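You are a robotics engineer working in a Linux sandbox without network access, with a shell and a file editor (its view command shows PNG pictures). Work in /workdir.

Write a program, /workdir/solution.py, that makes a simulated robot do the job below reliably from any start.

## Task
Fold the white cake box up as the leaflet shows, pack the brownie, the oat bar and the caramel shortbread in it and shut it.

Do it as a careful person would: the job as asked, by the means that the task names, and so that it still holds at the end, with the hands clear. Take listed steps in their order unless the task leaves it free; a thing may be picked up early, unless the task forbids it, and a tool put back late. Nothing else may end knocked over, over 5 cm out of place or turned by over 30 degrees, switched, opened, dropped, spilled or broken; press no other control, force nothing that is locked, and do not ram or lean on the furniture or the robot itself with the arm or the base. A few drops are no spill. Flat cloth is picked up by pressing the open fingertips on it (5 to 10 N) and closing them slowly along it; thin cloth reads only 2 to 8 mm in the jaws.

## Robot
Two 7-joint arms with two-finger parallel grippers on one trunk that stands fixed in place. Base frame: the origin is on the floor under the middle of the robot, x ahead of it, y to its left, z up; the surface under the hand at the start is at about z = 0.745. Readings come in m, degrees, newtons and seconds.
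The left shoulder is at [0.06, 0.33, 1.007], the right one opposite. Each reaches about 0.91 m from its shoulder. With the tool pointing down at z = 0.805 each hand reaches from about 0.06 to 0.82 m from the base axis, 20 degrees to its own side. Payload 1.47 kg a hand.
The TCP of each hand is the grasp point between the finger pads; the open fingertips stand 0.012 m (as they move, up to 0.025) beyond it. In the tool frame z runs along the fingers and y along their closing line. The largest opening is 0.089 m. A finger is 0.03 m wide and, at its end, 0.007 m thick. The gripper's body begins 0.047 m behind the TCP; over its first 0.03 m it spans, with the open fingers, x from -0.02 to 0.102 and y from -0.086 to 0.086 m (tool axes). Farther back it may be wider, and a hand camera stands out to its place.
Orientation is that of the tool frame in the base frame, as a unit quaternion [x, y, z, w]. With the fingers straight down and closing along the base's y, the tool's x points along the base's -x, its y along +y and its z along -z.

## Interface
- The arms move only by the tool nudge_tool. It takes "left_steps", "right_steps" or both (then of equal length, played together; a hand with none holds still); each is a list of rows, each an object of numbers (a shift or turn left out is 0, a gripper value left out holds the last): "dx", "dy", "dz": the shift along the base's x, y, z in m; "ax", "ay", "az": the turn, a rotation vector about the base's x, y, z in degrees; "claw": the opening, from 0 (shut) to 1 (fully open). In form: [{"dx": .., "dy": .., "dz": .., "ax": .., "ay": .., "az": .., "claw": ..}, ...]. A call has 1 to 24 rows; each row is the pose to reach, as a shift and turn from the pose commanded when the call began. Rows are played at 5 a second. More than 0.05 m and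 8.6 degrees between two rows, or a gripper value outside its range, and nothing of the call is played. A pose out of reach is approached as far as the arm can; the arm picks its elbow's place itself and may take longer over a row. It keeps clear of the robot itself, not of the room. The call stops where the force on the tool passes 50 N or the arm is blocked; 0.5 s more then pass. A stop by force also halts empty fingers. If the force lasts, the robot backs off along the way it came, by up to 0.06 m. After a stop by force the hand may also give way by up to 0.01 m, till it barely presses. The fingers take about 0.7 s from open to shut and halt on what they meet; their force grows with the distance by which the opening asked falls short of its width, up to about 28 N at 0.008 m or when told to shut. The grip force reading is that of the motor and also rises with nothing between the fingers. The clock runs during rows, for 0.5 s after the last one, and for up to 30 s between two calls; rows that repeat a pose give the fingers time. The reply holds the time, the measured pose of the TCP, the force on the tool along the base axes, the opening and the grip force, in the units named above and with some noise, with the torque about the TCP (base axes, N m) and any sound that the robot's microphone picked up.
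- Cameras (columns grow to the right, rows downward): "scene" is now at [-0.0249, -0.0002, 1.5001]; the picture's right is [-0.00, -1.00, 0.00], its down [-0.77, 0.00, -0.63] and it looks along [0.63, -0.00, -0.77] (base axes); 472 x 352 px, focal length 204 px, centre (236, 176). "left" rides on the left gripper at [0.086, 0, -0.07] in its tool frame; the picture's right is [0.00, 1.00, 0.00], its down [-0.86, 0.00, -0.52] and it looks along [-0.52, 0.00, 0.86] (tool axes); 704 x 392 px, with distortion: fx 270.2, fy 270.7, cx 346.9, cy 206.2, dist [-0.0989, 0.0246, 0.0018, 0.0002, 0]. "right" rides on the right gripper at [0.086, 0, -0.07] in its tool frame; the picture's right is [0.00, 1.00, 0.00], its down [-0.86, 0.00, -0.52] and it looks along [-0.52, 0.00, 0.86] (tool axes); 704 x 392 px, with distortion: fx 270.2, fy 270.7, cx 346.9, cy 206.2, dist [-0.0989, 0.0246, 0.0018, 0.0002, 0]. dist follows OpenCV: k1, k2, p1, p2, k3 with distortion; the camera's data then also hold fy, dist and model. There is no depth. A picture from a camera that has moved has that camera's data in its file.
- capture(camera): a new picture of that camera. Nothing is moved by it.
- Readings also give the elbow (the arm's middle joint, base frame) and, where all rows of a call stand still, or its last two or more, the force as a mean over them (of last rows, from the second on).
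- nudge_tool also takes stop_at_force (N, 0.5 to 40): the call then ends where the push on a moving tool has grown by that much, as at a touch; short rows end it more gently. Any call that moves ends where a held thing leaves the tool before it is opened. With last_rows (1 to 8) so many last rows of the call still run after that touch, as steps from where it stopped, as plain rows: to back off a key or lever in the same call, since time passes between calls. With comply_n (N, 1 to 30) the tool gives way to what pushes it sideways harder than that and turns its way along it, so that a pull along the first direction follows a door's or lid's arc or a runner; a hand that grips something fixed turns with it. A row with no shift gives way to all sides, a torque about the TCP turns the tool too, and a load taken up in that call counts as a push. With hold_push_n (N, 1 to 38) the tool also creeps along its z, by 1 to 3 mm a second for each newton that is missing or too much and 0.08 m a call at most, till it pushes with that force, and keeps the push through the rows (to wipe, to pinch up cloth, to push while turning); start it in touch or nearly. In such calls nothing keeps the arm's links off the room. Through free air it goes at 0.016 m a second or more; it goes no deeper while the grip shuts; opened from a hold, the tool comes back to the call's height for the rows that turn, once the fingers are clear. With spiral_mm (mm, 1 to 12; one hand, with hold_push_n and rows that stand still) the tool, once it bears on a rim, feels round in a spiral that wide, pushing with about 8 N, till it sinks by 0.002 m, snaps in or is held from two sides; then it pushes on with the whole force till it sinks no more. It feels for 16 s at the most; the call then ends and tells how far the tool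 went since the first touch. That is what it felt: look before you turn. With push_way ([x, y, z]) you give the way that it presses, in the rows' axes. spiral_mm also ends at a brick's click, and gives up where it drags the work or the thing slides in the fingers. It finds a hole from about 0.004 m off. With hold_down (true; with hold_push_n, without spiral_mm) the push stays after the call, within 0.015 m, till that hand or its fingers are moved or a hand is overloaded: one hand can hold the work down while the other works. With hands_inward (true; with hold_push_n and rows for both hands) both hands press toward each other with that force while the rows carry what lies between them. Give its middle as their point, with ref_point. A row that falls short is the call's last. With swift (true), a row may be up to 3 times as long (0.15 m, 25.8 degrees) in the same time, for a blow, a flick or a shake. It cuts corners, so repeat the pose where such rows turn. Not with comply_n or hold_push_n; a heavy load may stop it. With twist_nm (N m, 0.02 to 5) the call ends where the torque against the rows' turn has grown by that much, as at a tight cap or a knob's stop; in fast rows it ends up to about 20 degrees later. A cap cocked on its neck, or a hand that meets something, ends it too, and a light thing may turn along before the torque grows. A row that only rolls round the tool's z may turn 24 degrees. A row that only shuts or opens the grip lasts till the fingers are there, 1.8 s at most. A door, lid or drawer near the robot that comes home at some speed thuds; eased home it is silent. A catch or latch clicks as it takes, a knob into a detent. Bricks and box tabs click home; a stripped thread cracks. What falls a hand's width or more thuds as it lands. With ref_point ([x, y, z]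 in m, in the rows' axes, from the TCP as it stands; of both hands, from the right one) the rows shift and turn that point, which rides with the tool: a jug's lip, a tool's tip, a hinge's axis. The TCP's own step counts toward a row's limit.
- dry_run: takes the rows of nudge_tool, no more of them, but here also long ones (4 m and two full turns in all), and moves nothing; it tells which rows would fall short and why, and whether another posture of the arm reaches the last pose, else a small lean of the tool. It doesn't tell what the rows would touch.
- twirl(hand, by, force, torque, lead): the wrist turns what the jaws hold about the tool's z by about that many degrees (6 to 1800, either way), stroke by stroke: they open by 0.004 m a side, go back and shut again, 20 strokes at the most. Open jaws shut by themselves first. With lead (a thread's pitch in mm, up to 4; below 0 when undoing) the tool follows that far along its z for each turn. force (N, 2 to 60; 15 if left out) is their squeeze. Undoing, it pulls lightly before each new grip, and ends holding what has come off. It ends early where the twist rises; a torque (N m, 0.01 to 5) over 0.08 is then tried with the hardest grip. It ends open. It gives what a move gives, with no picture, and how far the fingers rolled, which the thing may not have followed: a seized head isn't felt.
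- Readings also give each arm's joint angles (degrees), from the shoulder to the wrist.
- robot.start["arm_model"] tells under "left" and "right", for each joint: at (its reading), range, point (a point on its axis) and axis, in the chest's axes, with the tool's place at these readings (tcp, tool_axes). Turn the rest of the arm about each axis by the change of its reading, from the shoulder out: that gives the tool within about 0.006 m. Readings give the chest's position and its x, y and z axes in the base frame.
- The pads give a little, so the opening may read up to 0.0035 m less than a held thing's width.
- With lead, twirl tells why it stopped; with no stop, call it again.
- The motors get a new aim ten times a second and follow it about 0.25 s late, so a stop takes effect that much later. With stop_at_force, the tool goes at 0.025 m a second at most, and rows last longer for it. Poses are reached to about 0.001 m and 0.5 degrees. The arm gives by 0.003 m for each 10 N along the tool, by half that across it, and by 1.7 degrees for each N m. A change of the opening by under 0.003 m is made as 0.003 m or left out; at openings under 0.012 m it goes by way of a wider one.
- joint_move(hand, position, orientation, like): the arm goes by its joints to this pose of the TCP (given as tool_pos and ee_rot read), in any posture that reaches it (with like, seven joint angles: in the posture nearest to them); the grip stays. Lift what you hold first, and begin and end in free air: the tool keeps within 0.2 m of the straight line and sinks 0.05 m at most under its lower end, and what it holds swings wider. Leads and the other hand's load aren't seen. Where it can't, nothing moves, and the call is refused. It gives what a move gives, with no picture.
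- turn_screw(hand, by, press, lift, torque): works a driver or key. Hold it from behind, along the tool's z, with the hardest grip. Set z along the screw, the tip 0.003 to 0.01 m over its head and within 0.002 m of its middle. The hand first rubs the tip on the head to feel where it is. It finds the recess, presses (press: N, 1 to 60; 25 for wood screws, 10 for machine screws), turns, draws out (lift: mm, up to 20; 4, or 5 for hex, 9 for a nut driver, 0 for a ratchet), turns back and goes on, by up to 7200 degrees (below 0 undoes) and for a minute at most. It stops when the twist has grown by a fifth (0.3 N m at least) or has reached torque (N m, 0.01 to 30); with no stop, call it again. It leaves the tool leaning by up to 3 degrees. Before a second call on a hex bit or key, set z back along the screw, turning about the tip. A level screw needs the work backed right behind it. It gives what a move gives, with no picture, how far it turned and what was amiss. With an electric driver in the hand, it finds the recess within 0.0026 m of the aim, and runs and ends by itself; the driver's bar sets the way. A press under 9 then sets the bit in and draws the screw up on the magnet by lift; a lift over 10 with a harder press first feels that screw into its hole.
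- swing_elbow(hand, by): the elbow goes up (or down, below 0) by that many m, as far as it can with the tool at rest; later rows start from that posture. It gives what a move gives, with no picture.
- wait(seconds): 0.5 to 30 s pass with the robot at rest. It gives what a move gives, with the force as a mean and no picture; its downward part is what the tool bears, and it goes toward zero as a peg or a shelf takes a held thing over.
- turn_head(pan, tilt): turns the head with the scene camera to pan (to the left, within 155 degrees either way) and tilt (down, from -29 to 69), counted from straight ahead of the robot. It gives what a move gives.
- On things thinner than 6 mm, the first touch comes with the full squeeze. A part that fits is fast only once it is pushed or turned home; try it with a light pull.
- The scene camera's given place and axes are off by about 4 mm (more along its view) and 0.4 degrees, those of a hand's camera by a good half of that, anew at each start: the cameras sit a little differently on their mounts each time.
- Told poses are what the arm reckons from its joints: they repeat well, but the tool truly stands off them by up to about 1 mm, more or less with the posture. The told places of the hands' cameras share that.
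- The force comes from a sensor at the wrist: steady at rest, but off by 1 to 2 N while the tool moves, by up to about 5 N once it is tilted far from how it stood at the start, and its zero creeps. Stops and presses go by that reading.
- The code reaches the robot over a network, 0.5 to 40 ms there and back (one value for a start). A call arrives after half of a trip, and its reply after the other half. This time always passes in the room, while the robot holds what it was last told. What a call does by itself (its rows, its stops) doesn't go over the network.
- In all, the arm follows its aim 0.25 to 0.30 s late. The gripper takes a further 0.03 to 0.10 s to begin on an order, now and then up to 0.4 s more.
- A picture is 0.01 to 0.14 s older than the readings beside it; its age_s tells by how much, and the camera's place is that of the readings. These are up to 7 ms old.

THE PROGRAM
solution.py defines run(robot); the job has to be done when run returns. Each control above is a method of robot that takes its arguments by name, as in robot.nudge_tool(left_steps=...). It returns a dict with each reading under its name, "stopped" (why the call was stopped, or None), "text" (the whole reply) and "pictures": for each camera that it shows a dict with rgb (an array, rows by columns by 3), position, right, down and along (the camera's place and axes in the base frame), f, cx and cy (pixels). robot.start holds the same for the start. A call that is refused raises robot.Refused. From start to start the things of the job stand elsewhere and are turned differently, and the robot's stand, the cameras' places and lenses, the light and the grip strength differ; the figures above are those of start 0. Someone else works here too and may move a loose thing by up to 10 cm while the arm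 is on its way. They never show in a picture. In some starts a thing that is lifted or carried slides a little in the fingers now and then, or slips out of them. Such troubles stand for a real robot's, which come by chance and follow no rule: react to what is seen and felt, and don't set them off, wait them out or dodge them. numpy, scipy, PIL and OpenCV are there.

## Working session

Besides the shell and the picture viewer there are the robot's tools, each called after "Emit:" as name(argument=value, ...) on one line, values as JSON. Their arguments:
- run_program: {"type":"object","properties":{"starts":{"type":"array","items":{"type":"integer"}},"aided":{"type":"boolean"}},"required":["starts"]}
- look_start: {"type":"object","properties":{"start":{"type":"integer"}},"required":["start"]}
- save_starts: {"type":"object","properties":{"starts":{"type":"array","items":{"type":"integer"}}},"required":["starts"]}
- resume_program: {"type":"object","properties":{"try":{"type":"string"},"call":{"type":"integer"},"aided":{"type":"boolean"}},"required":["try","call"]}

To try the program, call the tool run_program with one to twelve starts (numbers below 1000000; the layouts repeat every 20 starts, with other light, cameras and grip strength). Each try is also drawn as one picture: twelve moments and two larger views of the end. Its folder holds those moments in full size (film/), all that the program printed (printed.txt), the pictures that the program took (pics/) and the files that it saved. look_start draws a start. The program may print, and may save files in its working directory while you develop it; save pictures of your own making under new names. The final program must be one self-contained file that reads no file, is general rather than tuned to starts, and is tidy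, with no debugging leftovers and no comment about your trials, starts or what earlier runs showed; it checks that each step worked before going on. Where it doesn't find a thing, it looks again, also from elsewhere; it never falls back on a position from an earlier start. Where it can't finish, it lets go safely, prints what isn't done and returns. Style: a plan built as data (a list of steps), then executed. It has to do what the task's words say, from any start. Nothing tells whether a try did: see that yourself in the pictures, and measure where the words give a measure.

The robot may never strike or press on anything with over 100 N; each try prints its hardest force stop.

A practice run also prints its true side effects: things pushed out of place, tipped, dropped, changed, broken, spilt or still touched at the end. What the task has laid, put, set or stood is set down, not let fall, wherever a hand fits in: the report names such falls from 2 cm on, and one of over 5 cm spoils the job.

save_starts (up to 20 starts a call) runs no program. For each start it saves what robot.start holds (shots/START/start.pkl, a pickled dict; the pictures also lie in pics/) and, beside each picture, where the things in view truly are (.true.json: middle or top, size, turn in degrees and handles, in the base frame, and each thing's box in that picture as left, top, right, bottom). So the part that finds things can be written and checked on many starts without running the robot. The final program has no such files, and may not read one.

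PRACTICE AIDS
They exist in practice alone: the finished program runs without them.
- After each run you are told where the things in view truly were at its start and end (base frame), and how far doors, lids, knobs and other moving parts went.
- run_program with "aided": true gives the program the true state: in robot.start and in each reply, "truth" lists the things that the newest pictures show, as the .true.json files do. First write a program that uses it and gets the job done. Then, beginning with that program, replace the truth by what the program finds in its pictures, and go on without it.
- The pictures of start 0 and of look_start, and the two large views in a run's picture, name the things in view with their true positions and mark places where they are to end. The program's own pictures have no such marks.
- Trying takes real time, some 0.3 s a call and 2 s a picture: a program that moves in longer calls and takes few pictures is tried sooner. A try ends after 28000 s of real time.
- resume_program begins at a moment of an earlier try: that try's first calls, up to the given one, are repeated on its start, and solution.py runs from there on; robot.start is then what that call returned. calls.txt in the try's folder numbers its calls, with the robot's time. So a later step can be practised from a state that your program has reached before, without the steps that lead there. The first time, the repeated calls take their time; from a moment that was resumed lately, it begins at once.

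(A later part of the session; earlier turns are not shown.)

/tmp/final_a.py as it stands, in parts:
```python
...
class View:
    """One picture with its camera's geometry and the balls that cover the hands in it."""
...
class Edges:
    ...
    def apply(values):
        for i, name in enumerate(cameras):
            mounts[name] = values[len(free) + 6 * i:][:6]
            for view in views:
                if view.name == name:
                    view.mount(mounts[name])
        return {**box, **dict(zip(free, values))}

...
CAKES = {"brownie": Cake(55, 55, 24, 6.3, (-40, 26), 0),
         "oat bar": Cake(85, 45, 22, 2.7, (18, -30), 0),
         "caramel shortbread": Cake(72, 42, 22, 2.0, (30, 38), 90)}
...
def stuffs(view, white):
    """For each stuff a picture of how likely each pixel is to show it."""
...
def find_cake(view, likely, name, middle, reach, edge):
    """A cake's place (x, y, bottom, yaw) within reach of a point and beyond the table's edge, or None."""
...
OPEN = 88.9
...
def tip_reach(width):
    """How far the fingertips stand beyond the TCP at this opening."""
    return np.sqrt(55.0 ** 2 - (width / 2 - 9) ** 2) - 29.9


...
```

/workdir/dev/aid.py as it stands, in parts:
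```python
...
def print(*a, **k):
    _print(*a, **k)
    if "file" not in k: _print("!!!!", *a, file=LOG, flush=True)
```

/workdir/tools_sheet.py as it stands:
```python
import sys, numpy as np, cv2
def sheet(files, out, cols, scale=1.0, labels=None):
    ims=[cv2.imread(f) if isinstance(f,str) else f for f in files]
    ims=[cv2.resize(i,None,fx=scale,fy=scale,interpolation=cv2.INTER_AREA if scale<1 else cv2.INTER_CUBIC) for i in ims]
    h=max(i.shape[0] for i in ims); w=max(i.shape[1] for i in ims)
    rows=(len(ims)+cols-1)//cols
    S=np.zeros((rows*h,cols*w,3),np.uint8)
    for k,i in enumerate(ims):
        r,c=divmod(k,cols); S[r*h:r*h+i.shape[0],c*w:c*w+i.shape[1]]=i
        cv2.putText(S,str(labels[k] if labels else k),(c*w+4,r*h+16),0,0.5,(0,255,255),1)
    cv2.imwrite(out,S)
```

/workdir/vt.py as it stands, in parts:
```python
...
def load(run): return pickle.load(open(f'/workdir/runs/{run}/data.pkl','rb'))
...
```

```bash
cd /workdir; cat src/i_pack* src/j_shut* src/k_plan*
```

```text
# ---------------------------------------------------------------- packing

Grip = namedtuple("Grip", "size play shift lean twist")
VANTAGES = [Aim(np.array([x, y, 985.0]), turn("y", -lean) * down(0), OPEN)
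            for x, y, lean in ((600, -200, 26), (520, -200, 0), (560, 30, 12), (700, -260, 30))]
ELBOW_UP = [15, 5, 0, 120, 0, 40, 20]


def on_cake(cake, grip, width, height=0.0):
    """The aim that holds a cake at a place (x, y, bottom, yaw), with the fingertips 7 mm above its bottom."""
    heading = turn("z", cake[3] + grip.twist)
    rotation = heading * turn("y", -grip.lean) * down(0)
    tips = cake[:3] + heading.apply([grip.shift, 0, 7 + 15 * cs(grip.lean)[1] + height])
    return Aim(tips - rotation.apply(UP * tip_reach(grip.size)), rotation, width)


def in_box(job, name, y=None, bottom=CARD):
    """A cake's place in the box, or a place on its way there."""
    (x, slot_y), yaw = CAKES[name].slot, CAKES[name].yaw
    return np.r_[place((x, slot_y if y is None else y, bottom), *job.pose), job.box["yaw"] + yaw]


def later(name):
    return list(CAKES)[list(CAKES).index(name) + 1:]


def clearance(job, name, points):
    """How far each point lies from the nearest other cake."""
    return np.min([np.full(len(points), 500.0)] + [gaps(points, *at[[0, 1, 3]], *CAKES[other][:2])
                                                   for other, at in job.cakes.items() if other != name], axis=0)


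def seek_cake(job, name):
    job.travel("right", shifted(job.aims["right"], UP * max(900 - job.aims["right"].position[2], 0)))
    for vantage in VANTAGES:
        job.travel("right", vantage)
        if abs(job.reply["right_joint angles"][0]) > 65:
            job.jump("right", vantage, ELBOW_UP)
        if job.look_for(name, (620, -50), 350, later(name)):
            return
    raise Trouble(f"the {name} is not found")


def choose_grip(job, name, across):
    """The roomiest, most central and most upright grip across one of these sizes that fits and is in reach, or None."""
    kind, cake = CAKES[name], job.cakes[name]
    away = azimuth(cake[:2] - SHOULDER["right"][:2])

    def usable(grip):
        tips, knuckles = (place(patch(grip.shift - 16, grip.shift + 16, -half, half), *cake[:2], cake[3] + grip.twist)
                          for half in grip.size / 2 + grip.play + np.array([9, 16]))
        inside = gaps(knuckles, *job.pose, 173, 173) < 0
        return (grip.size in across and (inside.all() or not inside.any()) and clearance(job, name, tips).min() > 0
                and all(stretch("right", on_cake(cake, grip, 0, height)) < 632 for height in (0, 70)))

    twists = sorted((0, 90, 180, 270), key=lambda twist: -cs(cake[3] + twist - away)[0])
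    return next(filter(usable, (Grip(kind.length if twist % 180 else kind.width, play, shift, lean, twist) for play, shift, lean, twist
                                in product((8, 4.5), (0, 12, -12), (0, 8, 16, 22, 30), twists))), None)


def detour(job, name, grip, start, goal):
    """The place by way of which a cake is best carried so that it does not pass over the others."""
    def cost(via):
        legs = [(np.linspace(a[:3], b[:3], 20), np.linalg.norm((a - b)[:2])) for a, b in ((start, via), (via, goal))]
        return sum(length * (1 + np.maximum(60 - clearance(job, name, points), 0).mean() / 4) for points, length in legs)

    vias = [start + (*far * cs(way), 0, 0) for far in (50, 100, 150) for way in range(0, 360, 20)]
    return min([start] + [via for via in vias if via[0] > job.table.edge + 70 and job.local(via[:3])[1] < -165
                          and stretch("right", on_cake(via, grip, 0)) < 632], key=cost)


def carry(job, name, grip, places, step, **options):
    """Take the held cake through places."""
    way = [on_cake(cake, grip, job.aims["right"].width) for cake in places]
    ended = job.travel("right", *way, step=step, carrying=True, **options)
    if not job.holding():
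        raise Trouble(f"the {name} has slipped out of the fingers")
    if ended:
        raise Trouble(f"the {name} meets something on its way")


def see_again(job, name, cake):
    """A cake's place now, of its like turns in the one nearest to that of an earlier place."""
    if not job.look_for(name, cake, 110):
        raise Trouble(f"the {name} is no longer there")
    now, period = job.cakes[name], 90 if CAKES[name].length == CAKES[name].width else 180
    now[3] = cake[3] + (now[3] - cake[3] + period / 2) % period - period / 2
    return now


def approach(job, name, across):
    """Bring the open fingers down close over a cake, which may be moved meanwhile. Gives its place, the grip and the opening."""
    for _ in range(5):
        aimed, grip = job.cakes[name], choose_grip(job, name, across)
        if not grip:
            raise Trouble(f"the fingers cannot get at the {name}")
        opening = min(grip.size + 2 * grip.play, OPEN)
        job.travel("right", on_cake(aimed, grip, opening, 70))
        cake = see_again(job, name, aimed)
        if np.linalg.norm(cake - aimed) < 12:
            job.go("right", [on_cake(cake, grip, opening, 30)])
            if np.linalg.norm((see_again(job, name, cake) - cake)[:2]) < 8:
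                job.cakes[name] = cake
                return cake, grip, opening
            job.go("right", [on_cake(cake, grip, opening, 70)])
    raise Trouble(f"the {name} does not lie still")


def pick(job, name, across):
    """Grip a cake lightly and lift it over the others. Gives the grip."""
    cake, grip, opening = approach(job, name, across)
    if job.go("right", [on_cake(cake, grip, opening)], 5, stop_at_force=5):
        raise Trouble(f"the fingers meet something beside the {name}")
    width = grip.size - CAKES[name].squeeze
    for _ in range(3):
        job.grip("right", grip.size + 8, grip.size + 4, grip.size + 4)
        job.grip("right", *[width] * 5)
        force = job.reply["right_grasp_force"]
        if 1.3 < force < 6:
            carry(job, name, grip, [cake + (0, 0, z, 0) for z in (4, 10, 33)], 10)
            return grip
        width += np.clip((force - 3) / 2, -1.2, 1.5)
    raise Trouble(f"the {name} is not felt between the fingers")


def set_down(job, name, grip, cake):
    carry(job, name, grip, [cake + (0, 0, 32, 0)], 15)
    carry(job, name, grip, [cake - (0, 0, 0.5, 0)], 4, stop_at_force=9)
    job.grip("right", *grip.size + np.array([3, 7, 7]))
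    job.go("right", [on_cake(cake, grip, grip.size + 7, 30)], 8)
    job.go("right", [on_cake(cake, grip, grip.size + 16, 90)])
    if not job.look_for(name, cake, 60):
        raise Trouble(f"the {name} is not where it was set down")


def packed(job, name):
    """Whether a cake lies in the box, clear of the lid's flaps and of the places of the cakes to come."""
    kind, cake = CAKES[name], job.cakes[name]
    points = place(patch(-kind.length / 2, kind.length / 2, -kind.width / 2, kind.width / 2), *cake[[0, 1, 3]])
    return gaps(points, *job.pose, 154, 160).max() < 0 and all(
        gaps(points, *in_box(job, other)[[0, 1, 3]], *CAKES[other][:2]).min() > 0 for other in later(name))


def pack(job, name):
    """Take a cake from where it lies and set it down in its place in the box."""
    kind = CAKES[name]
    seek_cake(job, name)
    job.look()
    if packed(job, name):
        return
    if not choose_grip(job, name, [kind.width]) and job.vacated is not None:
        grip = pick(job, name, [kind.width, min(kind.length, 75)])
        set_down(job, name, grip, np.r_[job.vacated[:3], job.cakes[name][3]])
    grip = pick(job, name, [kind.width])
    origin = job.cakes[name]
    placing = grip._replace(twist=0)
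    try:
        if job.local(origin[:3])[1] < -140:
            gate = in_box(job, name, -165, 41)
            carry(job, name, grip, [detour(job, name, grip, origin + (0, 0, 33, 0), gate)], 20)
            carry(job, name, placing, [gate, in_box(job, name, -160, 68)], 20)
        else:
            carry(job, name, grip, [origin + (0, 0, 66, 0)], 20)
        job.look()
        carry(job, name, placing, [in_box(job, name, bottom=68)], 15)
        set_down(job, name, placing, in_box(job, name))
    except Trouble:
        if job.holding():
            job.go("right", [shifted(job.aims["right"], UP * max(85 - job.tip("right")[2], 0))], 15)
            carry(job, name, grip, [origin + (0, 0, 70, 0)], 20)
            set_down(job, name, grip, origin)
        raise
    if origin[2] == TABLE + SLATE:
        job.vacated = origin
    job.look()
    if not packed(job, name):
        raise Trouble(f"the {name} does not lie in its place")


# ---------------------------------------------------------------- shutting

LID_PUSH = ((20, 14, 155, 14), (32, 18, 125, 24), (45, 22, 90, 33), (57, 25, 65, 42), (68, 27, 45, 46), (80, 28, 40, 48),
            (90, 32, 40, 50), (90, 40, 40, 52), (90, 50, 40, 55), (90, 60, 40, 58), (90, 72, 40, 62))


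def behind_lid(job, wall, lid, up, pitch, gap=0.0):
    crease, along, normal = lid_frame(wall, lid)
    return job.at(crease + along * up - normal * (1.5 + gap), turn("x", pitch - 90) * down(0), 0, (0, 7, 0))


def shut_lid(job):
    """Push the lid over from behind, guide its tuck in behind the front wall and press it down."""
    backstop, pusher, presser = (turn("x", lean) * down(0) for lean in (55, 62, 25))

    def on_tuck_face(angle):
        crease = polar(161, 174) + (91.6, 52.5)
        return job.at((0, *crease - polar(angle - 19, 34, 1.5)), pusher)

    job.travel("left", job.at((0, 350, 230), turn("x", -50) * down(0)))
    job.travel("right", job.at((0, -130, 100), backstop))
    job.look()
    job.go("right", [job.at((0, -115, 32), backstop), job.at((0, -98, 32), backstop)], 10)
    job.go("left", [job.at((0, 370, 150), turn("x", -70) * down(0)), behind_lid(job, 18, 12, 160, 14, 10)], 20)
    if job.go("left", [behind_lid(job, *stage) for stage in LID_PUSH], 8, stop_at_force=12):
        raise Trouble("the lid's wings jam")
    job.go("right", [job.at((0, -125, 40), pusher), job.at((0, -135, 110), pusher)])
    job.box.update(dict.fromkeys(("back wall", "near back ear", "far back ear"), 90))
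    job.look({"lid": 70, "tuck": job.box["tuck"]})
    for _ in range(3):
        job.go("right", [on_tuck_face(a) for a in (40, 50, 60, 70, 80, 90, 100, 108)], 6)
        job.go("left", [behind_lid(job, 90, 76, 40, 64)], 3)
        job.move({"left": [behind_lid(job, 90, 82, 40, 67)], "right": [job.at((0, -76.5, 60), pusher)]}, 1.5)
        job.go("right", [job.at((0, -90, 68), pusher), job.at((0, -135, 110), pusher)], 6)
        job.look({"lid": 81, "tuck": 94})
        if job.box["tuck"] > 80:
            break
        job.go("left", [behind_lid(job, *LID_PUSH[-1])], 3)
    else:
        raise Trouble("the tuck does not go in")
    job.go("right", [job.at((0, -100, 115), presser), job.at((0, -68, 100), presser)])
    if job.go("right", [job.at((0, -68, 55), presser)], 3, stop_at_force=10):
        raise Trouble("the lid does not go down")
    job.go("left", [shifted(job.aims["left"], (0, 30, 80))], 15)
    job.go("right", [job.at((0, -68, 62), presser)], 2)
    job.move({"left": [job.at((0, 140, 200), turn("x", -15) * down(0))], "right": [job.at((0, -140, 200), turn("x", 15) * down(0))]})


# ---------------------------------------------------------------- the plan

Step = namedtuple("Step", "name action arguments result", defaults=((), {}))
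Angle = namedtuple("Angle", "usual least most", defaults=(-90, 130))
PLAN = [
    Step("find the blank", survey),
    Step("slide the blank to the work place", slide_blank),
    Step("fold the far side up", fold_side, (1,),
         {"far side": Angle(89, 84, 96), "far front ear": Angle(-38), "far back ear": Angle(-38)}),
    Step("fold the near side up", fold_side, (-1,),
         {"near side": Angle(89, 84, 96), "near front ear": Angle(-38), "near back ear": Angle(-38)}),
    Step("fold the near front ear in", fold_ear, (-1, -1), {"near front ear": Angle(85, 81, 100)}),
    Step("fold the far front ear in", fold_ear, (1, -1), {"far front ear": Angle(85, 81, 100)}),
    Step("raise the front wall", raise_front_wall, (),
         {"front wall": Angle(43, 32, 60), "wall top": Angle(3), "inner wall": Angle(29)}),
    Step("roll the front wall over the ears", roll_front_wall, (),
         {"front wall": Angle(90, 85, 96), "wall top": Angle(80), "inner wall": Angle(100, 90)}),
    Step("slide the box to the packing place", slide_tray),
    Step("fold the near back ear in", fold_ear, (-1, 1), {"near back ear": Angle(86, 84, 100)}),
    Step("fold the far back ear in", fold_ear, (1, 1), {"far back ear": Angle(86, 84, 100)}),
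    Step("lift the lid", lift_lid, (), {"lid": Angle(11, 8, 30), "tuck": Angle(1)}),
    Step("raise the back wall", raise_back_wall, (), {"back wall": Angle(28, 18, 50), "lid": Angle(12, 0, 30), "tuck": Angle(0)}),
    Step("fold the far wing", fold_wing, (1,), {"far wing": Angle(91, 85, 100)}),
    Step("fold the near wing", fold_wing, (-1,), {"near wing": Angle(91, 85, 100)}),
    Step("fold the tuck", fold_tuck, (), {"tuck": Angle(49, 38, 70)}),
    Step("pack the brownie", pack, ("brownie",)),
    Step("pack the oat bar", pack, ("oat bar",)),
    Step("pack the caramel shortbread", pack, ("caramel shortbread",)),
    Step("shut the lid", shut_lid, (), {"back wall": Angle(88, 84, 96), "lid": Angle(92, 85, 98)}),
]


def usual(step):
    return {name: angle.usual for name, angle in step.result.items()}


def recover(job, step):
    """Let go and see what has become of the box, from high above if it cannot be seen from here."""
    job.let_go()
    if job.table:
        try:
            job.look(usual(step), or_unmoved=True)
        except Trouble:
            stand_back(job)
            job.look(usual(step), or_unmoved=True)


def faults(job, step, slack):
    return [f"the {name} stands at {job.box[name]:.0f} degrees" for name, angle in step.result.items()
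            if not angle.least - slack <= job.box[name] <= angle.most + slack]


def carry_out(job, step):
    """Do a step and check its result, up to three times and less strictly each time. Tells whether it is done."""
    troubled = False
    for slack in (0, 2, 4):
        try:
            if troubled:
                recover(job, step)
            if not troubled or not step.result or faults(job, step, 0):
                step.action(job, *step.arguments)
                if step.result:
                    job.look(usual(step))
            troubled = False
            if not faults(job, step, slack):
                return True
            print(f"{step.name}: {', '.join(faults(job, step, slack))}")
        except Trouble as trouble:
            troubled = True
            print(f"{step.name}: {trouble}")
    return False


def run(robot):
    job = Job(robot)
    for number, step in enumerate(PLAN):
        if not carry_out(job, step):
            job.let_go()
            print("Not done:", "; ".join(step.name for step in PLAN[number:]))
            return
    print("The cakes are packed and the box is shut.")
```

```bash
cd /workdir; cat src/d_table* src/e_cakes*; cat mk.py
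```

```text
# ---------------------------------------------------------------- room on the table

class Table:
    """A map of the table: where its near edge is and how far each place is from other things."""

    CELL, CORNER = 4.0, np.array([160.0, -520.0])

    def __init__(self, views, box):
        x, y = np.meshgrid(np.arange(200), np.arange(320), indexing="ij")
        cells = np.stack([x, y], -1) * self.CELL + self.CORNER
        points = np.dstack([cells, np.full(x.shape, TABLE)])
        card = np.zeros(x.shape, np.uint8)
        for panel in PANELS.values():
            outline = place(np.column_stack([panel.outline, np.zeros(len(panel.outline))]), *(box[k] for k in POSE))
            cv2.fillPoly(card, [self.cell(outline)[:, ::-1].astype(np.int32)], 1)
        seen, other = np.zeros((2, *x.shape))
        edges = []
        for view in views:
            shown, rgb = view.shows(points), view.sample(view.rgb, view.pixels(points))
            if (shown & (card > 0)).sum() < 200:
                continue
            rgb /= np.median(rgb[shown & (card > 0)], axis=0)
            wood = (rgb[..., 2] < 0.78 * rgb[..., 0]) & (rgb[..., 0] > 0.2)
            seen, other = seen + shown, other + (shown & ~wood)
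            if view.eye[0] > 420:
                top = cv2.morphologyEx((shown & wood).astype(np.uint8), cv2.MORPH_OPEN, np.ones((3, 3)))
                first, column = top.argmax(0), np.arange(top.shape[1])
                edges += list(first[(first > 3) & shown[first - 3, column] & (card[first - 3, column] == 0)])
        if len(edges) < 20:
            raise Trouble("the table's edge is not in sight")
        self.edge = self.CORNER[0] + self.CELL * (np.median(edges) - 0.5)
        taken = (other > 0.45 * seen) & (cv2.dilate(card, np.ones((5, 5))) == 0) & (cells[..., 0] > self.edge + 25)
        taken = cv2.morphologyEx(taken.astype(np.uint8), cv2.MORPH_OPEN, np.ones((5, 5)))
        self.room = cv2.distanceTransform(1 - taken, cv2.DIST_L2, 5) * self.CELL

    def cell(self, points):
        return np.clip(np.rint((points[..., :2] - self.CORNER) / self.CELL).astype(int), 0, (199, 319))

    def crowding(self, footprint, pose):
        """How far a footprint in the box frame intrudes on a margin round the other things."""
        i, j = self.cell(place(footprint, *pose)).T
        return np.maximum(16 - self.room[i, j], 0).max()

    def best_place(self, footprint):
        """The place nearest to the arms' liking at which the footprint is free and the base well on the table."""
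        def cost(pose):
            near_side_at_edge = abs(pose[0] - 140 - self.edge) < 14
            return 50 * self.crowding(footprint, pose) + 60 * near_side_at_edge + np.hypot(pose[0] - 475, pose[1] - 150)

        return min(((x, y, 0.0) for x in np.arange(self.edge + 102, 600, 4) for y in np.arange(110, 300, 4)), key=cost)

    def way(self, start, goal):
        """Poses that slide the flat blank from start to goal clear of the other things."""
        def poses(via):
            corners = np.array([start, np.add(start, (*via, 0)), goal])
            return np.concatenate([np.linspace(a, b, 12)[1:] for a, b in zip(corners, corners[1:])])

        def cost(via):
            off_table = sum(max(self.edge + 30 - place(SLIDE_POINTS, *pose)[:, 0].min(), 0) for pose in poses(via))
            return 5 * (off_table + sum(self.crowding(FLAT_PRINT, pose) for pose in poses(via))) + np.hypot(*via)

        return poses(min(((dx, dy) for dx in range(-60, 61, 20) for dy in range(0, 101, 20)), key=cost))


def patch(x0, x1, y0, y1):
    return np.array([(x, y, 0) for x in np.linspace(x0, x1, 12) for y in np.linspace(y0, y1, 12)])


SLIDE_POINTS = np.array([(0, 117, 0), (0, -117, 0)])
FLAT_PRINT = np.column_stack([RIM_POINT, np.zeros(len(RIM_POINT))])[RIM_CUT]
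FOLDING_PRINT = np.vstack([FLAT_PRINT, patch(140, 222, -5, 45), patch(-10, 10, -232, -200)])
CLOSING_PRINT = np.vstack([patch(-100, 100, -125, 0), patch(-140, 165, 0, 380)])


# ---------------------------------------------------------------- the cakes

Cake = namedtuple("Cake", "length width height squeeze slot yaw")
CAKES = {"brownie": Cake(55, 55, 24, 6.3, (-40, 26), 0),
         "oat bar": Cake(85, 45, 22, 2.7, (18, -30), 0),
         "caramel shortbread": Cake(72, 42, 22, 2.0, (30, 38), 90)}
SLATE = 8.0

# Each stuff's colour against the white card, in shade and in glint: log of red / green, blue / green, green.
COLOURS = {"brownie": ((0.20, -0.05, -1.9), (0.04, 0.02, -0.8)),
           "oat bar": ((0.43, -0.70, -1.1), (0.28, -0.35, -0.3)),
           "caramel shortbread": ((0.42, -0.22, -1.4), (0.13, 0.0, -0.4)),
           "slate": ((-0.03, 0.06, -1.5), (-0.03, 0.06, -0.55)),
           "wood": ((0.27, -0.36, -1.1), (0.17, -0.22, -0.1)),
           "card": ((0.03, -0.05, -0.8), (0.0, 0.0, 0.2)),
           "black": ((0.03, -0.03, -2.3), (0.0, -0.01, -1.2))}


def stuffs(view, white):
    """For each stuff a picture of how likely each pixel is to show it."""
    weights = np.float32([1, 1, 0.12])
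    matt = cv2.morphologyEx(cv2.GaussianBlur(view.rgb, (0, 0), 0.7), cv2.MORPH_OPEN, np.ones((7, 7)))
    red, green, blue = cv2.split(np.log((matt + 3) / (white + 3)))
    colour = np.dstack([red - green, blue - green, green]) * weights
    likes = []
    for shade, glint in np.float32(list(COLOURS.values())) * weights:
        way = glint - shade
        nearest = shade + np.clip((colour - shade) @ way / (way @ way), 0, 1)[..., None] * way
        likes.append(np.exp(np.linalg.norm(colour - nearest, axis=2) / -0.015) + 1e-30)
    return dict(zip(COLOURS, likes / np.sum(likes, 0)))


def square(middle, reach, cell, z=0.0):
    offsets = np.arange(-int(reach / cell), int(reach / cell) + 1) * cell
    return np.stack(np.meshgrid(offsets + middle[0], offsets + middle[1], [z], indexing="ij"), -1)[:, :, 0]


def gaps(points, x, y, yaw, length, width):
    """How far points lie outside a rectangle on the table."""
    return (np.abs(turn("z", -yaw).apply(points - (x, y, 0))[:, :2]) - (length / 2, width / 2)).max(1)


def match_cake(view, likely, name, bottoms, cell, yaws):
    """The best score and place (x, y, bottom, yaw) for a cake's footprint on a grid of points."""
    kind, tops = CAKES[name], bottoms + UP * CAKES[name].height
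    below = view.sample(sum(likely[cake] for cake in CAKES), view.pixels(bottoms)) + ~view.shows(bottoms)
    solid = (2 * np.minimum(view.sample(likely[name], view.pixels(tops)), below) - 1) * view.shows(tops)
    best = (-1.0, None)
    for yaw in yaws:
        local = square((0, 0), 58, cell) @ turn("z", yaw).as_matrix()
        outside = (np.abs(local[..., :2]) - (kind.length / 2, kind.width / 2)).max(-1)
        inside = np.clip(0.5 - outside / cell, 0, 1)
        ring = np.clip(0.5 - (outside - 7) / cell, 0, 1) - inside
        scores = cv2.filter2D(solid, -1, 0.65 * inside / inside.sum() - 0.35 * ring / ring.sum(), borderType=cv2.BORDER_CONSTANT)
        if scores.max() > best[0]:
            best = scores.max(), np.r_[bottoms[np.unravel_index(scores.argmax(), scores.shape)], yaw]
    return best


def find_cake(view, likely, name, middle, reach, edge):
    """A cake's place (x, y, bottom, yaw) within reach of a point and beyond the table's edge, or None."""
    cells = square(middle, reach + 50, 3, TABLE + 5)
    _, rough = match_cake(view, likely, name, cells[cells[:, 0, 0] > edge], 3, range(0, 180, 6))
    around = square(rough, 60, 2, TABLE + 5).reshape(-1, 3)
    around = around[None, np.abs(gaps(around, *rough[[0, 1, 3]], *CAKES[name][:2]) - 10) < 5]
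    slate, wood, card = ((view.sample(ground, view.pixels(around)) * view.shows(around)).sum()
                         for ground in (likely["slate"] + likely["black"], likely["wood"], likely["card"]))
    if wood < slate + card:
        likely = {**likely, "oat bar": likely["oat bar"] + likely["wood"] / 2}
    bottom = TABLE + (CARD if card > slate + wood else np.interp(slate / (slate + wood + 1e-9), (0.1, 0.45), (CARD, SLATE)))
    score, found = match_cake(view, likely, name, square(rough, 65, 1, bottom), 1, rough[3] + np.arange(-7, 8))
    return found if score > 0.48 else None


"""mk.py MODE [stop=N] [from=RUNDIR:STEP] [tries=N]"""
import sys,glob,pickle,base64
mode=sys.argv[1]; o=dict(a.split('=') for a in sys.argv[2:])
src=''.join(open(f).read() for f in sorted(glob.glob('src/*.py')))
if mode!='final':
    state=''
    if 'from' in o:
        d,k=o['from'].split(':'); d=glob.glob('runs/'+d)[0]; s=pickle.load(open(d+'/states.pkl','rb'))[int(k)]; state=base64.b64encode(s).decode()
        print('resume',d,'call',pickle.loads(s)['calls'])
    if 'tries' in o: src=src.replace('for slack in (0, 2, 4):','for slack in (0, 2, 4)[:%s]:'%o['tries'])
    src+=f'\nMODE={mode!r}; STOP={o.get("stop")}; STATE={state!r}\n'+open('dev/aid.py').read()
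    if 'extra' in o: src+=open(o['extra']).read()
open('solution.py','w').write(src); compile(src,'s','exec'); print(len(src.split('\n')),'lines')
```

```bash
cd /workdir; ls runs/069_start107 runs/069_start107/pics | head -60; cat runs/069_start107/printed.txt; tail -45 runs/069_start107/calls.txt | cut -c1-260
```

```text
runs/069_start107:
calls.txt
film
film.png
pics
printed.txt
solution.py

runs/069_start107/pics:
000_left.json
000_left.png
000_right.json
000_right.png
000_scene.json
000_scene.png
002_left.json
002_left.png
003_right.json
003_right.png
010_left.json
010_left.png
011_right.json
011_right.png
012_scene.json
012_scene.png
015_left.json
015_left.png
016_right.json
016_right.png
018_left.json
018_left.png
019_right.json
019_right.png
020_scene.json
020_scene.png
028_left.json
028_left.png
029_right.json
029_right.png
030_scene.json
030_scene.png
034_left.json
034_left.png
035_right.json
035_right.png
036_scene.json
036_scene.png
041_left.json
041_left.png
042_right.json
042_right.png
043_scene.json
043_scene.png
069_left.json
069_left.png
070_right.json
070_right.png
071_scene.json
071_scene.png
078_left.json
raise the front wall: a pose is out of reach
raise the front wall: a pose is out of reach
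raise the front wall: a pose is out of reach
Not done: raise the front wall; roll the front wall over the ears; slide the box to the packing place; fold the near back ear in; fold the far back ear in; lift the lid; raise the back wall; fold the far wing; fold the near wing; fold the tuck; pack the brownie; pack the oat bar; pack the caramel shortbread; shut the lid
169 272.6 s capture
170 276.0 s nudge_tool
171 276.0 s capture
172 276.1 s capture
173 276.1 s capture
174 277.2 s nudge_tool
175 280.3 s nudge_tool
176 281.7 s nudge_tool
177 282.4 s nudge_tool
178 282.4 s capture
179 282.4 s capture
180 282.4 s capture
181 284.6 s nudge_tool
182 288.3 s nudge_tool
183 290.4 s nudge_tool
184 291.2 s nudge_tool
185 292.3 s nudge_tool
186 293.0 s nudge_tool
187 296.0 s nudge_tool
188 297.3 s nudge_tool
189 298.3 s nudge_tool
190 298.4 s capture
191 298.4 s capture
192 298.4 s capture
193 299.7 s nudge_tool
194 299.7 s capture
195 299.8 s capture
196 299.8 s capture
197 301.1 s nudge_tool
198 304.2 s nudge_tool
199 305.6 s nudge_tool
200 306.3 s nudge_tool
201 307.0 s nudge_tool
202 307.0 s capture
203 307.1 s capture
204 307.1 s capture
205 309.2 s nudge_tool
206 313.1 s nudge_tool
207 315.0 s nudge_tool
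208 315.8 s nudge_tool
209 317.1 s nudge_tool
210 318.0 s nudge_tool
211 320.9 s nudge_tool
212 322.5 s nudge_tool
213 323.4 s nudge_tool
```

```bash
cd /workdir; cat runs/069_start108/printed.txt; ls runs/069_start108/pics | grep png | tail -22 | tr '\n' ' '; cat t6.py; cat vt.py | head -60; cat dev/aid.py
```

```text
pack the brownie: the brownie is not found
pack the brownie: the brownie is not found
pack the brownie: the brownie is not found
Not done: pack the brownie; pack the oat bar; pack the caramel shortbread; shut the lid
391_scene.png 400_left.png 401_right.png 402_scene.png 405_right.png 407_right.png 409_right.png 411_right.png 414_left.png 415_right.png 416_scene.png 419_right.png 421_right.png 423_right.png 425_right.png 428_left.png 429_right.png 430_scene.png 433_right.png 435_right.png 437_right.png 439_right.png from vt import *
def one(r):
    out=[]; EDGE=pickle.loads(pickle.load(open(f'runs/{r}/states.pkl','rb'))[2])['table']['edge']
    for d in load(r):
        if d['kind']!='cakes' or 'white' not in d: continue
        v,=mkviews(d,d['mounts']); name,mid,reach=d['args']; L=stuffs(v,d['white'])
        names=[name]+(later(name) if reach>300 else [])
        for n in names:
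            f=find_cake(v,L,n,mid,reach,EDGE); T=d['cakes'][n]
            if f is None:
                if v.shows(T[None,:3]+UP*20,25)[0]: out.append((r,n,reach,None))
                continue
            e=f-T[:4]; p=90 if n=='brownie' else 180; e[3]=(e[3]+p/2)%p-p/2
            out.append((r,n,reach,e))
    return out
if __name__=='__main__':
    from multiprocessing import Pool
    cv2.setNumThreads(1)
    rs=[p.split('/')[-1] for a in sys.argv[1:] for p in sorted(glob.glob(f'runs/{a}*'))]
    E=[]
    for o in Pool(2).imap(one,rs):
        for r,n,reach,e in o:
            if e is None or np.abs(e).max()>4.1: print(r,n,reach,e,flush=True)
            if e is not None: E.append(e)
    print(len(E),np.sqrt(np.mean(np.square(E),0)))
import pickle,glob,time,sys,os
import numpy as np,cv2
np.set_printoptions(precision=1,suppress=True,linewidth=200)
for f in sorted(glob.glob('/workdir/src/*.py')): exec(compile(open(f).read(),f,'exec'))
from tools_sheet import sheet
def ab(n): return {"lid": "lid", "tuck": "T", "far wing": "fWg", "near wing": "nWg"}.get(n) or "".join(w[0] if w in ("near", "far") else w[0].upper() for w in n.split())
def load(run): return pickle.load(open(f'/workdir/runs/{run}/data.pkl','rb'))
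def mkviews(d,mounts=None): return [View(v['name'],dict(v['meta'],rgb=cv2.imdecode(v['png'],1)),v['balls'],mounts[v['name']] if mounts else np.zeros(6)) for v in d['views']]
def draw(v,box,scale=1):
    im=cv2.resize(np.clip(v.rgb[...,::-1]*1.2,0,255).astype(np.uint8),None,fx=scale,fy=scale,interpolation=cv2.INTER_CUBIC); e=Edges(v,box)
    for p,s,st in zip(e.pixels,e.support(1.5),e.stripe):
        cv2.circle(im,tuple(np.round(((p+.5)*scale-.5)*16).astype(int)),16,((255,0,0) if st else (0,255,0)) if s>.5 else (0,0,255),-1,cv2.LINE_AA,4)
    return im
def pose(b): return np.array([b[k] for k in POSE])
def mounts_of(D):
    M={k:np.zeros(6) for k in CAMERAS}; adjust(mkviews(D[1]),D[1]['box'],dict.fromkeys(POSE,20),M); return M


# ======== development aids (never part of the final program)
import pickle, time, base64, traceback
np.set_printoptions(precision=1, suppress=True, linewidth=200)
LOG = open("log.txt", "w"); DATA = []; STATES = {}
def log(*a): print(*a, file=LOG, flush=True)
TRUE = {"left side": "near side", "right side": "far side", "lid flap": "tuck", "left lid wing": "near wing", "right lid wing": "far wing",
        "left front ear": "near front ear", "right front ear": "far front ear", "left back ear": "near back ear", "right back ear": "far back ear"}
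def ab(n): return {"lid": "lid", "tuck": "T", "far wing": "fWg", "near wing": "nWg"}.get(n) or "".join(w[0] if w in ("near", "far") else w[0].upper() for w in n.split())
class Truth:
    T = {}; A = {}; pose = None; cakes = {}; calls = 0; step = ""; shown = {}; fresh = {}
    @classmethod
    def see(c, r):
        T = {t["name"].replace("white cake box ", ""): t for t in r.get("truth", [])}
        c.fresh = T; c.T = {**c.T, **T}
        c.A.update({TRUE.get(n, n): t["now"] for n, t in T.items() if "now" in t})
        for n in CAKES:
            if n in T: c.cakes[n] = np.r_[np.array(T[n]["centre"][:2]) * 1000, T[n]["foot_top_z"][0] * 1000, T[n]["yaw"], T[n]["tilt"]]
    @classmethod
    def frame(c, T):
        P = {"left side": (-86.5, 0), "right side": (86.5, 0), "front wall": (0, -91.6), "back wall": (0, 91.6)}
        A, B = [], []
        if "white cake box" in T: A.append((0, 0)); B.append(T["white cake box"]["centre"][:2])
        for n, p in P.items():
            if n in T: A.append(p); B.append(T[n]["pivot"][:2])
        w, l = c.A.get("back wall", 0), c.A.get("lid", 0); y = 91.6 + 51 * cs(w)[0]
        if "lid" in T: A.append((0, y)); B.append(T["lid"]["pivot"][:2])
        if "lid flap" in T: A.append((0, y + 173.2 * cs(w + l)[0])); B.append(T["lid flap"]["pivot"][:2])
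        if len(A) < 2: return None
        A = np.array(A, float); B = np.array(B) * 1000; a = A - A.mean(0); b = B - B.mean(0)
        yaw = np.degrees(np.arctan2((a[:, 0] * b[:, 1] - a[:, 1] * b[:, 0]).sum(), (a * b).sum()))
        return np.r_[B.mean(0) - turn("z", yaw).apply(np.r_[A.mean(0), 0])[:2], yaw]
_call = Arms.call
def call(self, control, **k):
    stopped = _call(self, control, **k); Truth.calls += 1; Truth.see(self.reply)
    if control != "capture":
        hs = [h for h in HANDS if h + "_steps" in k or k.get("hand") == h]
        ch = {n: v for n, v in Truth.A.items() if abs(v - Truth.shown.get(n, 0)) > 0.9}; Truth.shown.update(ch)
        b = Truth.fresh.get("white cake box")
        extra = [l[:75] if 'as much' in l else l[:170] for l in self.reply["text"].split("\n") if not l.startswith(("t:", "left_", "right_", "chest", "head pan", "stops so far")) and "joints allow" not in l]
        log(f"{Truth.calls:4d} {self.reply['t']:.0f}s", *[f"{h[0].upper()} {self.tip(h)} F{self.force(h)} w{self.measured(h).width:.1f}/{self.reply[h+'_grasp_force']:.0f} j7={self.reply[h+'_joint angles'][6]:.0f}" for h in hs],
            " ".join(f"{ab(n)}={v:.0f}" for n, v in ch.items()), f"|{self.local(np.array(b['centre'])*1000).round().astype(int)} t{b['tilt']}" if b else "", *extra)
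    return stopped
Arms.call = call
def views(self, *cameras):
    out = []
    for camera in cameras:
        r = self.robot.capture(camera=camera); p = r["pictures"][camera]; Truth.calls += 1; Truth.see(r)
        v = View(camera, p, self.balls(camera), self.mounts[camera]); out.append(v)
        v.raw = dict(name=camera, call=Truth.calls, meta={k: x for k, x in p.items() if k != "rgb"}, balls=v.balls, png=cv2.imencode(".png", p["rgb"])[1], truth=Truth.fresh)
    Truth.views = out
    return out
Job.views = views
def true_box(job, vs):
    T = {}
    for v in vs[-3:]: T.update(v.raw["truth"])
    pose = Truth.frame(T)
    return {**job.box, **Truth.A, **(dict(zip(POSE, pose)) if pose is not None else {})}
def record(job, kind, args, vs, prior):
    DATA.append(dict(kind=kind, step=Truth.step, args=args, prior=prior, views=[v.raw for v in vs], box=true_box(job, vs), cakes=dict(Truth.cakes), mounts=dict(job.mounts),
                     reply={k: x for k, x in job.reply.items() if k not in ("pictures", "truth")}, aims={h: (a.position, a.rotation.as_quat(), a.width) for h, a in job.aims.items()}))
_look, _find = Job.look, Job.find_blank
def look(self, folds=(), or_unmoved=False):
    prior = {**self.box, **dict(folds)}; t = time.process_time(); ok = True
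    try: _look(self, folds, or_unmoved)
    except Trouble: ok = False; raise
    finally:
        vs = Truth.views; record(self, "look", tuple(folds), vs, prior); T = DATA[-1]["box"]; DATA[-1]["found"] = dict(self.box)
        log("   look", "" if ok else "FAILED", self.pose, "err", self.pose - [T[k] for k in POSE], "%.2f" % support(vs, self.box).mean(), *[f"{ab(n)}={T[n]:.1f}{self.box[n]-T[n]:+.1f}" for n in folds], "%.1fs" % (time.process_time() - t))
        if MODE == "truth": self.box = T
def find_blank(self, vs):
    try: return _find(self, vs)
    finally:
        record(self, "blank", (), vs, dict(self.box)); T = DATA[-1]["box"]
        log("   blank", self.pose, "err", self.pose - [T[k] for k in POSE], [round(np.r_[support([v], self.box), 0].mean(), 2) for v in vs])
_look_for = Job.look_for
def look_for(self, name, middle, reach, others=()):
    ok = _look_for(self, name, middle, reach, others); record(self, "cakes", (name, middle, reach), Truth.views, dict(self.box)); DATA[-1]["white"] = self.white
    log("   cake", name, self.cakes.get(name), "true", Truth.cakes.get(name), name in Truth.fresh, *[f"| {self.cakes[o] - Truth.cakes[o][:4] if o in self.cakes else None}" for o in others])
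    return ok
Job.look, Job.find_blank, Job.look_for = look, find_blank, look_for
def run(robot):
    job = Job(robot); Truth.see(robot.start); first = 0
    if STATE:
        s = pickle.loads(base64.b64decode(STATE)); first = s["number"]; Truth.calls = s["calls"]; Truth.A = s["A"]; Truth.cakes = s["tc"]
        job.box, job.mounts, job.cakes, job.white, job.vacated = s["box"], s["mounts"], s["cakes"], s.get("white"), s.get("vacated")
        job.aims = {h: Aim(p, Rotation.from_quat(q), w) for h, (p, q, w) in s["aims"].items()}
        if s["table"]: job.table = Table.__new__(Table); job.table.__dict__.update(s["table"])
        job.pinned = PINS[s["pin"]] if s["pin"] is not None else None
    try:
        for number, step in list(enumerate(PLAN))[first:STOP]:
            STATES[number] = pickle.dumps(dict(number=number, calls=Truth.calls, A=Truth.A, tc=Truth.cakes, box=job.box, mounts=job.mounts, cakes=job.cakes, white=job.white, vacated=job.vacated, table=job.table and job.table.__dict__,
                aims={h: (a.position, a.rotation.as_quat(), a.width) for h, a in job.aims.items()}, pin=[p is job.pinned for p in PINS].index(True) if job.pinned else None))
            Truth.step = step.name; log(f"== {number} {step.name} (after call {Truth.calls})")
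            if not carry_out(job, step):
                job.let_go(); print("FAILED", number, step.name); break
        else: print("END", STOP)
    except Exception as e:
        log(traceback.format_exc()); print("CRASH", repr(e)[:100])
    finally:
        pickle.dump(DATA, open("data.pkl", "wb")); pickle.dump(STATES, open("states.pkl", "wb"))
PINS = [SIDE_PINS[1], SIDE_PINS[-1], FRONT_PIN, DRAG_PIN, BACK_PIN, LID_PIN]
_print = print
def print(*a, **k):
    _print(*a, **k)
    if "file" not in k: _print("!!!!", *a, file=LOG, flush=True)
```

```bash
cd /workdir; python3 -c "
import cv2,numpy as np
ims=[cv2.imread(f'runs/069_start108/pics/{n}_right.png') for n in (405,407,409,411)]
cv2.imwrite('view/a.png',np.vstack([np.hstack(ims[:2]),np.hstack(ims[2:])]))"
```

```text
(no output)
```

View /workdir/view/a.png

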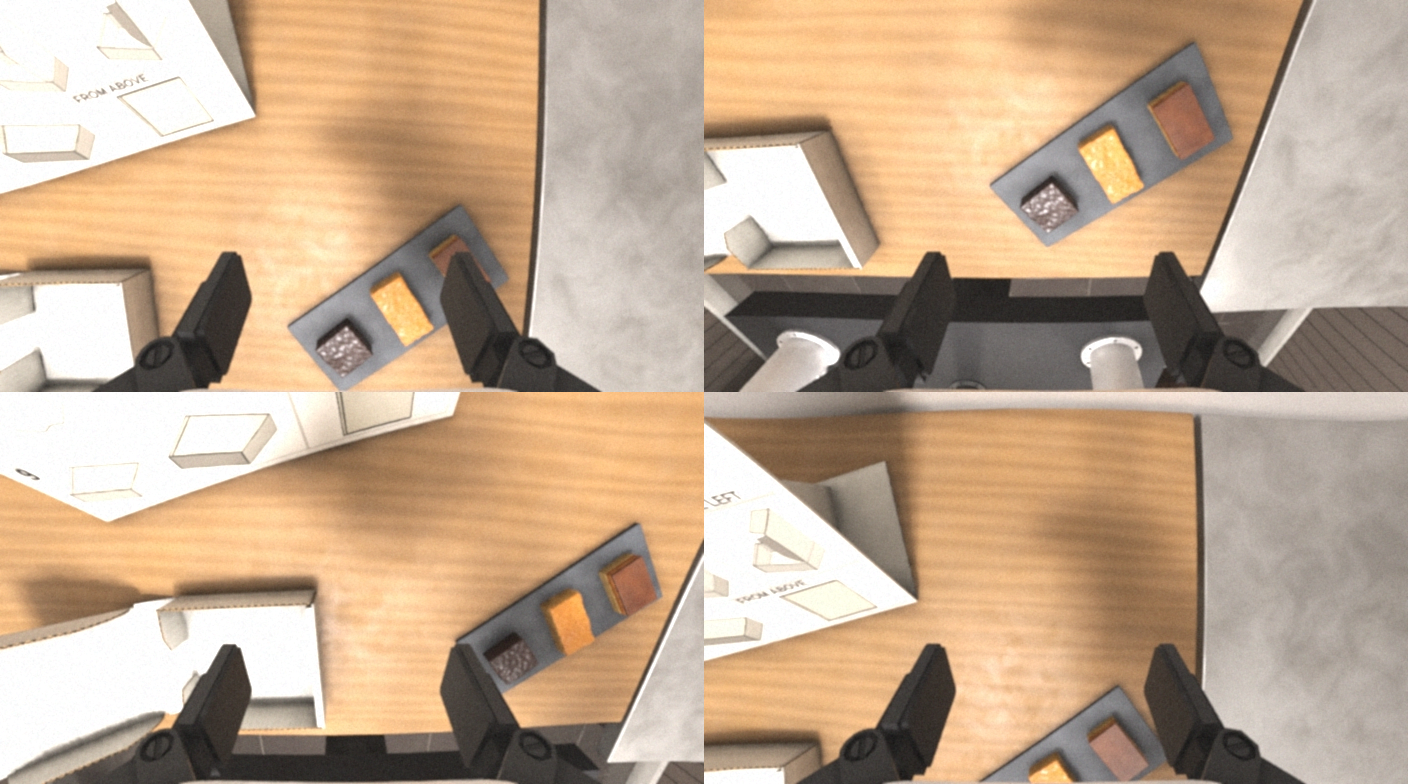

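```bash
cd /workdir; sed -n 1,75p src/c_vision.py; cat runs/069_start108/pics/407_right.json; head -20 runs/069_start108/calls.txt | tr '\n' ';'
```

```text
# ---------------------------------------------------------------- pictures

MOUNT_PLAY = {"left": (0.7, 0.07), "right": (0.7, 0.07), "scene": (1.4, 0.14)}


class View:
    """One picture with its camera's geometry and the balls that cover the hands in it."""

    def __init__(self, name, picture, balls, mount):
        self.name, self.balls = name, balls
        self.rgb = picture["rgb"].astype(np.float32)
        red, _, blue = cv2.split(cv2.GaussianBlur(self.rgb, (0, 0), 0.7))
        self.card = np.dstack([np.log(blue + 25), np.log((blue + 25) / (red + 25))])
        self.told_eye = np.array(picture["position"]) * 1000
        self.told_axes = np.array([picture[k] for k in ("right", "down", "along")])
        self.focal = np.array([picture["f"], picture.get("fy", picture["f"])])
        self.centre = np.array([picture["cx"], picture["cy"]]) - 0.5
        self.dist = picture.get("dist", np.zeros(5))
        self.mount(mount)

    def mount(self, error):
        """Allow for the camera's shift and turn on its mount, given in its own axes."""
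        self.eye = self.told_eye + error[:3] @ self.told_axes
        self.axes = Rotation.from_rotvec(np.radians(error[3:])).as_matrix() @ self.told_axes

    def pixels(self, points):
        local = (points - self.eye) @ self.axes.T
        depth = np.maximum(local[..., 2], 1e-3)
        x, y = np.clip(local[..., 0] / depth, -2, 2), np.clip(local[..., 1] / depth, -2, 2)
        k1, k2, p1, p2, k3 = self.dist
        r2 = x * x + y * y
        gain = 1 + r2 * (k1 + r2 * (k2 + r2 * k3))
        bent = [x * gain + 2 * p1 * x * y + p2 * (r2 + 2 * x * x), y * gain + p1 * (r2 + 2 * y * y) + 2 * p2 * x * y]
        return np.stack(bent, -1) * self.focal + self.centre

    def shows(self, points, margin=4):
        """Which points lie in the picture and are not behind a hand."""
        pixels = self.pixels(points)
        seen = ((pixels > margin) & (pixels < np.array(self.rgb.shape[1::-1]) - 1 - margin)).all(-1)
        ways = points - self.eye
        lengths = (ways * ways).sum(-1)
        for centre, radius in self.balls:
            to = centre - self.eye
            t = np.clip(ways @ to / lengths, 0, 1)
            seen &= to @ to - 2 * t * (ways @ to) + t * t * lengths > radius ** 2
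        return seen

    def sample(self, image, pixels):
        """Image values at a grid of pixel positions."""
        return cv2.remap(image, pixels.astype(np.float32), None, cv2.INTER_LINEAR, borderMode=cv2.BORDER_REPLICATE)

    def whiteness(self):
        """About 1 on white card, about 0 on wood and on dark things."""
        rgb = cv2.GaussianBlur(self.rgb, (0, 0), 1.5)
        pale = (rgb[..., 2] / (rgb[..., 0] + 5) - 0.55) / 0.15
        bright = (rgb[..., 2] / np.percentile(rgb[..., 2], 98) - 0.35) / 0.2
        return np.clip(np.minimum(pale, bright), 0, 1)


def rim_points(frames, index, face):
    own = frames[RIM_PANEL[index]]
    flat = np.column_stack([RIM_POINT[index], face * CARD / 2, np.ones(len(index))])
    return np.einsum("nij,nj->ni", own, flat)[:, :3]


class Edges:
    """The box's edges that a view should show: steps from white to darker, and brown cut edges on white."""

    def __init__(self, view, box):
        frames, every = panel_frames(box), np.arange(len(RIM_PANEL))
        own = frames[RIM_PANEL]
        toward = unit(view.eye - rim_points(frames, every, np.zeros(len(every))))
        face = np.sign((toward * own[:, :3, 2]).sum(1))
        points, backs = rim_points(frames, every, face), rim_points(frames, every, -face)
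        out = np.einsum("nij,nj->ni", own[:, :3, :2], RIM_NORMAL)
{"position": [0.6055, -0.1995, 1.054], "right": [-0.0039, -1.0, 0.0053], "down": [-0.8578, 0.0062, 0.5139], "along": [-0.5139, -0.0026, -0.8578], "f": 270.2, "cx": 346.9, "cy": 206.2, "fy": 270.7, "dist": [-0.0989, 0.0246, 0.0018, 0.0002, 0], "model": "radial", "age_s": 0.047}1 1.4 s nudge_tool;2 1.4 s capture;3 1.4 s capture;4 2.2 s nudge_tool;5 7.4 s joint_move;6 8.2 s nudge_tool;7 13.6 s joint_move;8 13.6 s capture;9 13.6 s capture;10 13.7 s capture;11 20.5 s nudge_tool;12 20.5 s capture;13 20.5 s capture;14 24.7 s nudge_tool;15 24.8 s capture;16 24.8 s capture;17 24.8 s capture;18 26.2 s nudge_tool;19 27.7 s nudge_tool;20 33.1 s nudge_tool;
```

```bash
cd /workdir; cat > t10.py <<'EOF'
from vt import *
import json
from PIL import Image
def pic(run,n,cam='right',width=OPEN):
    m=json.load(open(f'runs/{run}/pics/{n:03d}_{cam}.json')); m['rgb']=np.array(Image.open(f'runs/{run}/pics/{n:03d}_{cam}.png').convert('RGB'))
    A=np.array([m[k] for k in ('right','down','along')]); B=np.array([[0,1,0],[-.857,0,-.515],[-.515,0,.857]])
    R=Rotation.from_matrix(A.T@B); p=np.array(m['position'])*1000-R.apply([86,0,-70])
    own=[((x, side * (width / 2 + y), tip_reach(width) - z), radius) for side in (-1, 1) for x, y, z, radius in ((-8, 3, 6, 11), (8, 3, 6, 11), (0, 6, 22, 19), (0, 12, 42, 22), (0, 20, 62, 24))]
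    v=View(cam,m,[(p+R.apply(c),r) for c,r in own],np.zeros(6)); v.tcp=p; v.R=R; return v
def rights(run): return [int(f.split('/')[-1][:3]) for f in sorted(glob.glob(f'runs/{run}/pics/*_right.png'))]
def white_of(run):
    v=pic(run,rights(run)[3],width=0); rgb=v.rgb[120:230,250:450].reshape(-1,3); w=rgb[rgb[:,2]>np.percentile(rgb[:,2],50)]; return np.median(w,0)
if __name__=='__main__':
    for r in sorted(glob.glob('runs/069*')):
        r=r[5:]; print(r,white_of(r))
    r='069_start108'; w=white_of(r); out=[]
    for n in (405,407,409):
        v=pic(r,n); L=stuffs(v,w)
        out.append(np.hstack([v.rgb[...,::-1],np.dstack([L['brownie'],L['oat bar'],L['caramel shortbread']])*255]))
        for c in CAKES: print(n,c,find_cake(v,L,c,(620,-50),350,330))
    cv2.imwrite('view/a.png',np.vstack(out))
EOF
python3 t10.py
```

```text
069_start100 [192. 185. 171.]
069_start101 [186. 182. 173.]
069_start102 [154. 142. 128.]
069_start103 [212. 206. 200.]
069_start105 [224. 210. 199.]
069_start106 [194. 192. 187.]
069_start107 [179. 171. 163.]
069_start108 [nan nan nan]
069_start112 [200. 191. 181.]
069_start115 [185. 189. 192.]
numpy/_core/fromnumeric.py:3860: RuntimeWarning: Mean of empty slice.
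  return _methods._mean(a, axis=axis, dtype=dtype,
numpy/_core/_methods.py:136: RuntimeWarning: invalid value encountered in divide
  ret = um.true_divide(
Traceback (most recent call last):
  File "/workdir/t10.py", line 20, in <module>
    for c in CAKES: print(n,c,find_cake(v,L,c,(620,-50),350,330))
                              ~~~~~~~~~^^^^^^^^^^^^^^^^^^^^^^^^^
  File "/workdir/src/e_cakes.py", line 64, in find_cake
    around = square(rough, 60, 2, TABLE + 5).reshape(-1, 3)
             ~~~~~~^^^^^^^^^^^^^^^^^^^^^^^^^
  File "/workdir/src/e_cakes.py", line 35, in square
    return np.stack(np.meshgrid(offsets + middle[0], offsets + middle[1], [z], indexing="ij"), -1)[:, :, 0]
                                          ~~~~~~^^^
TypeError: 'NoneType' object is not subscriptable
```

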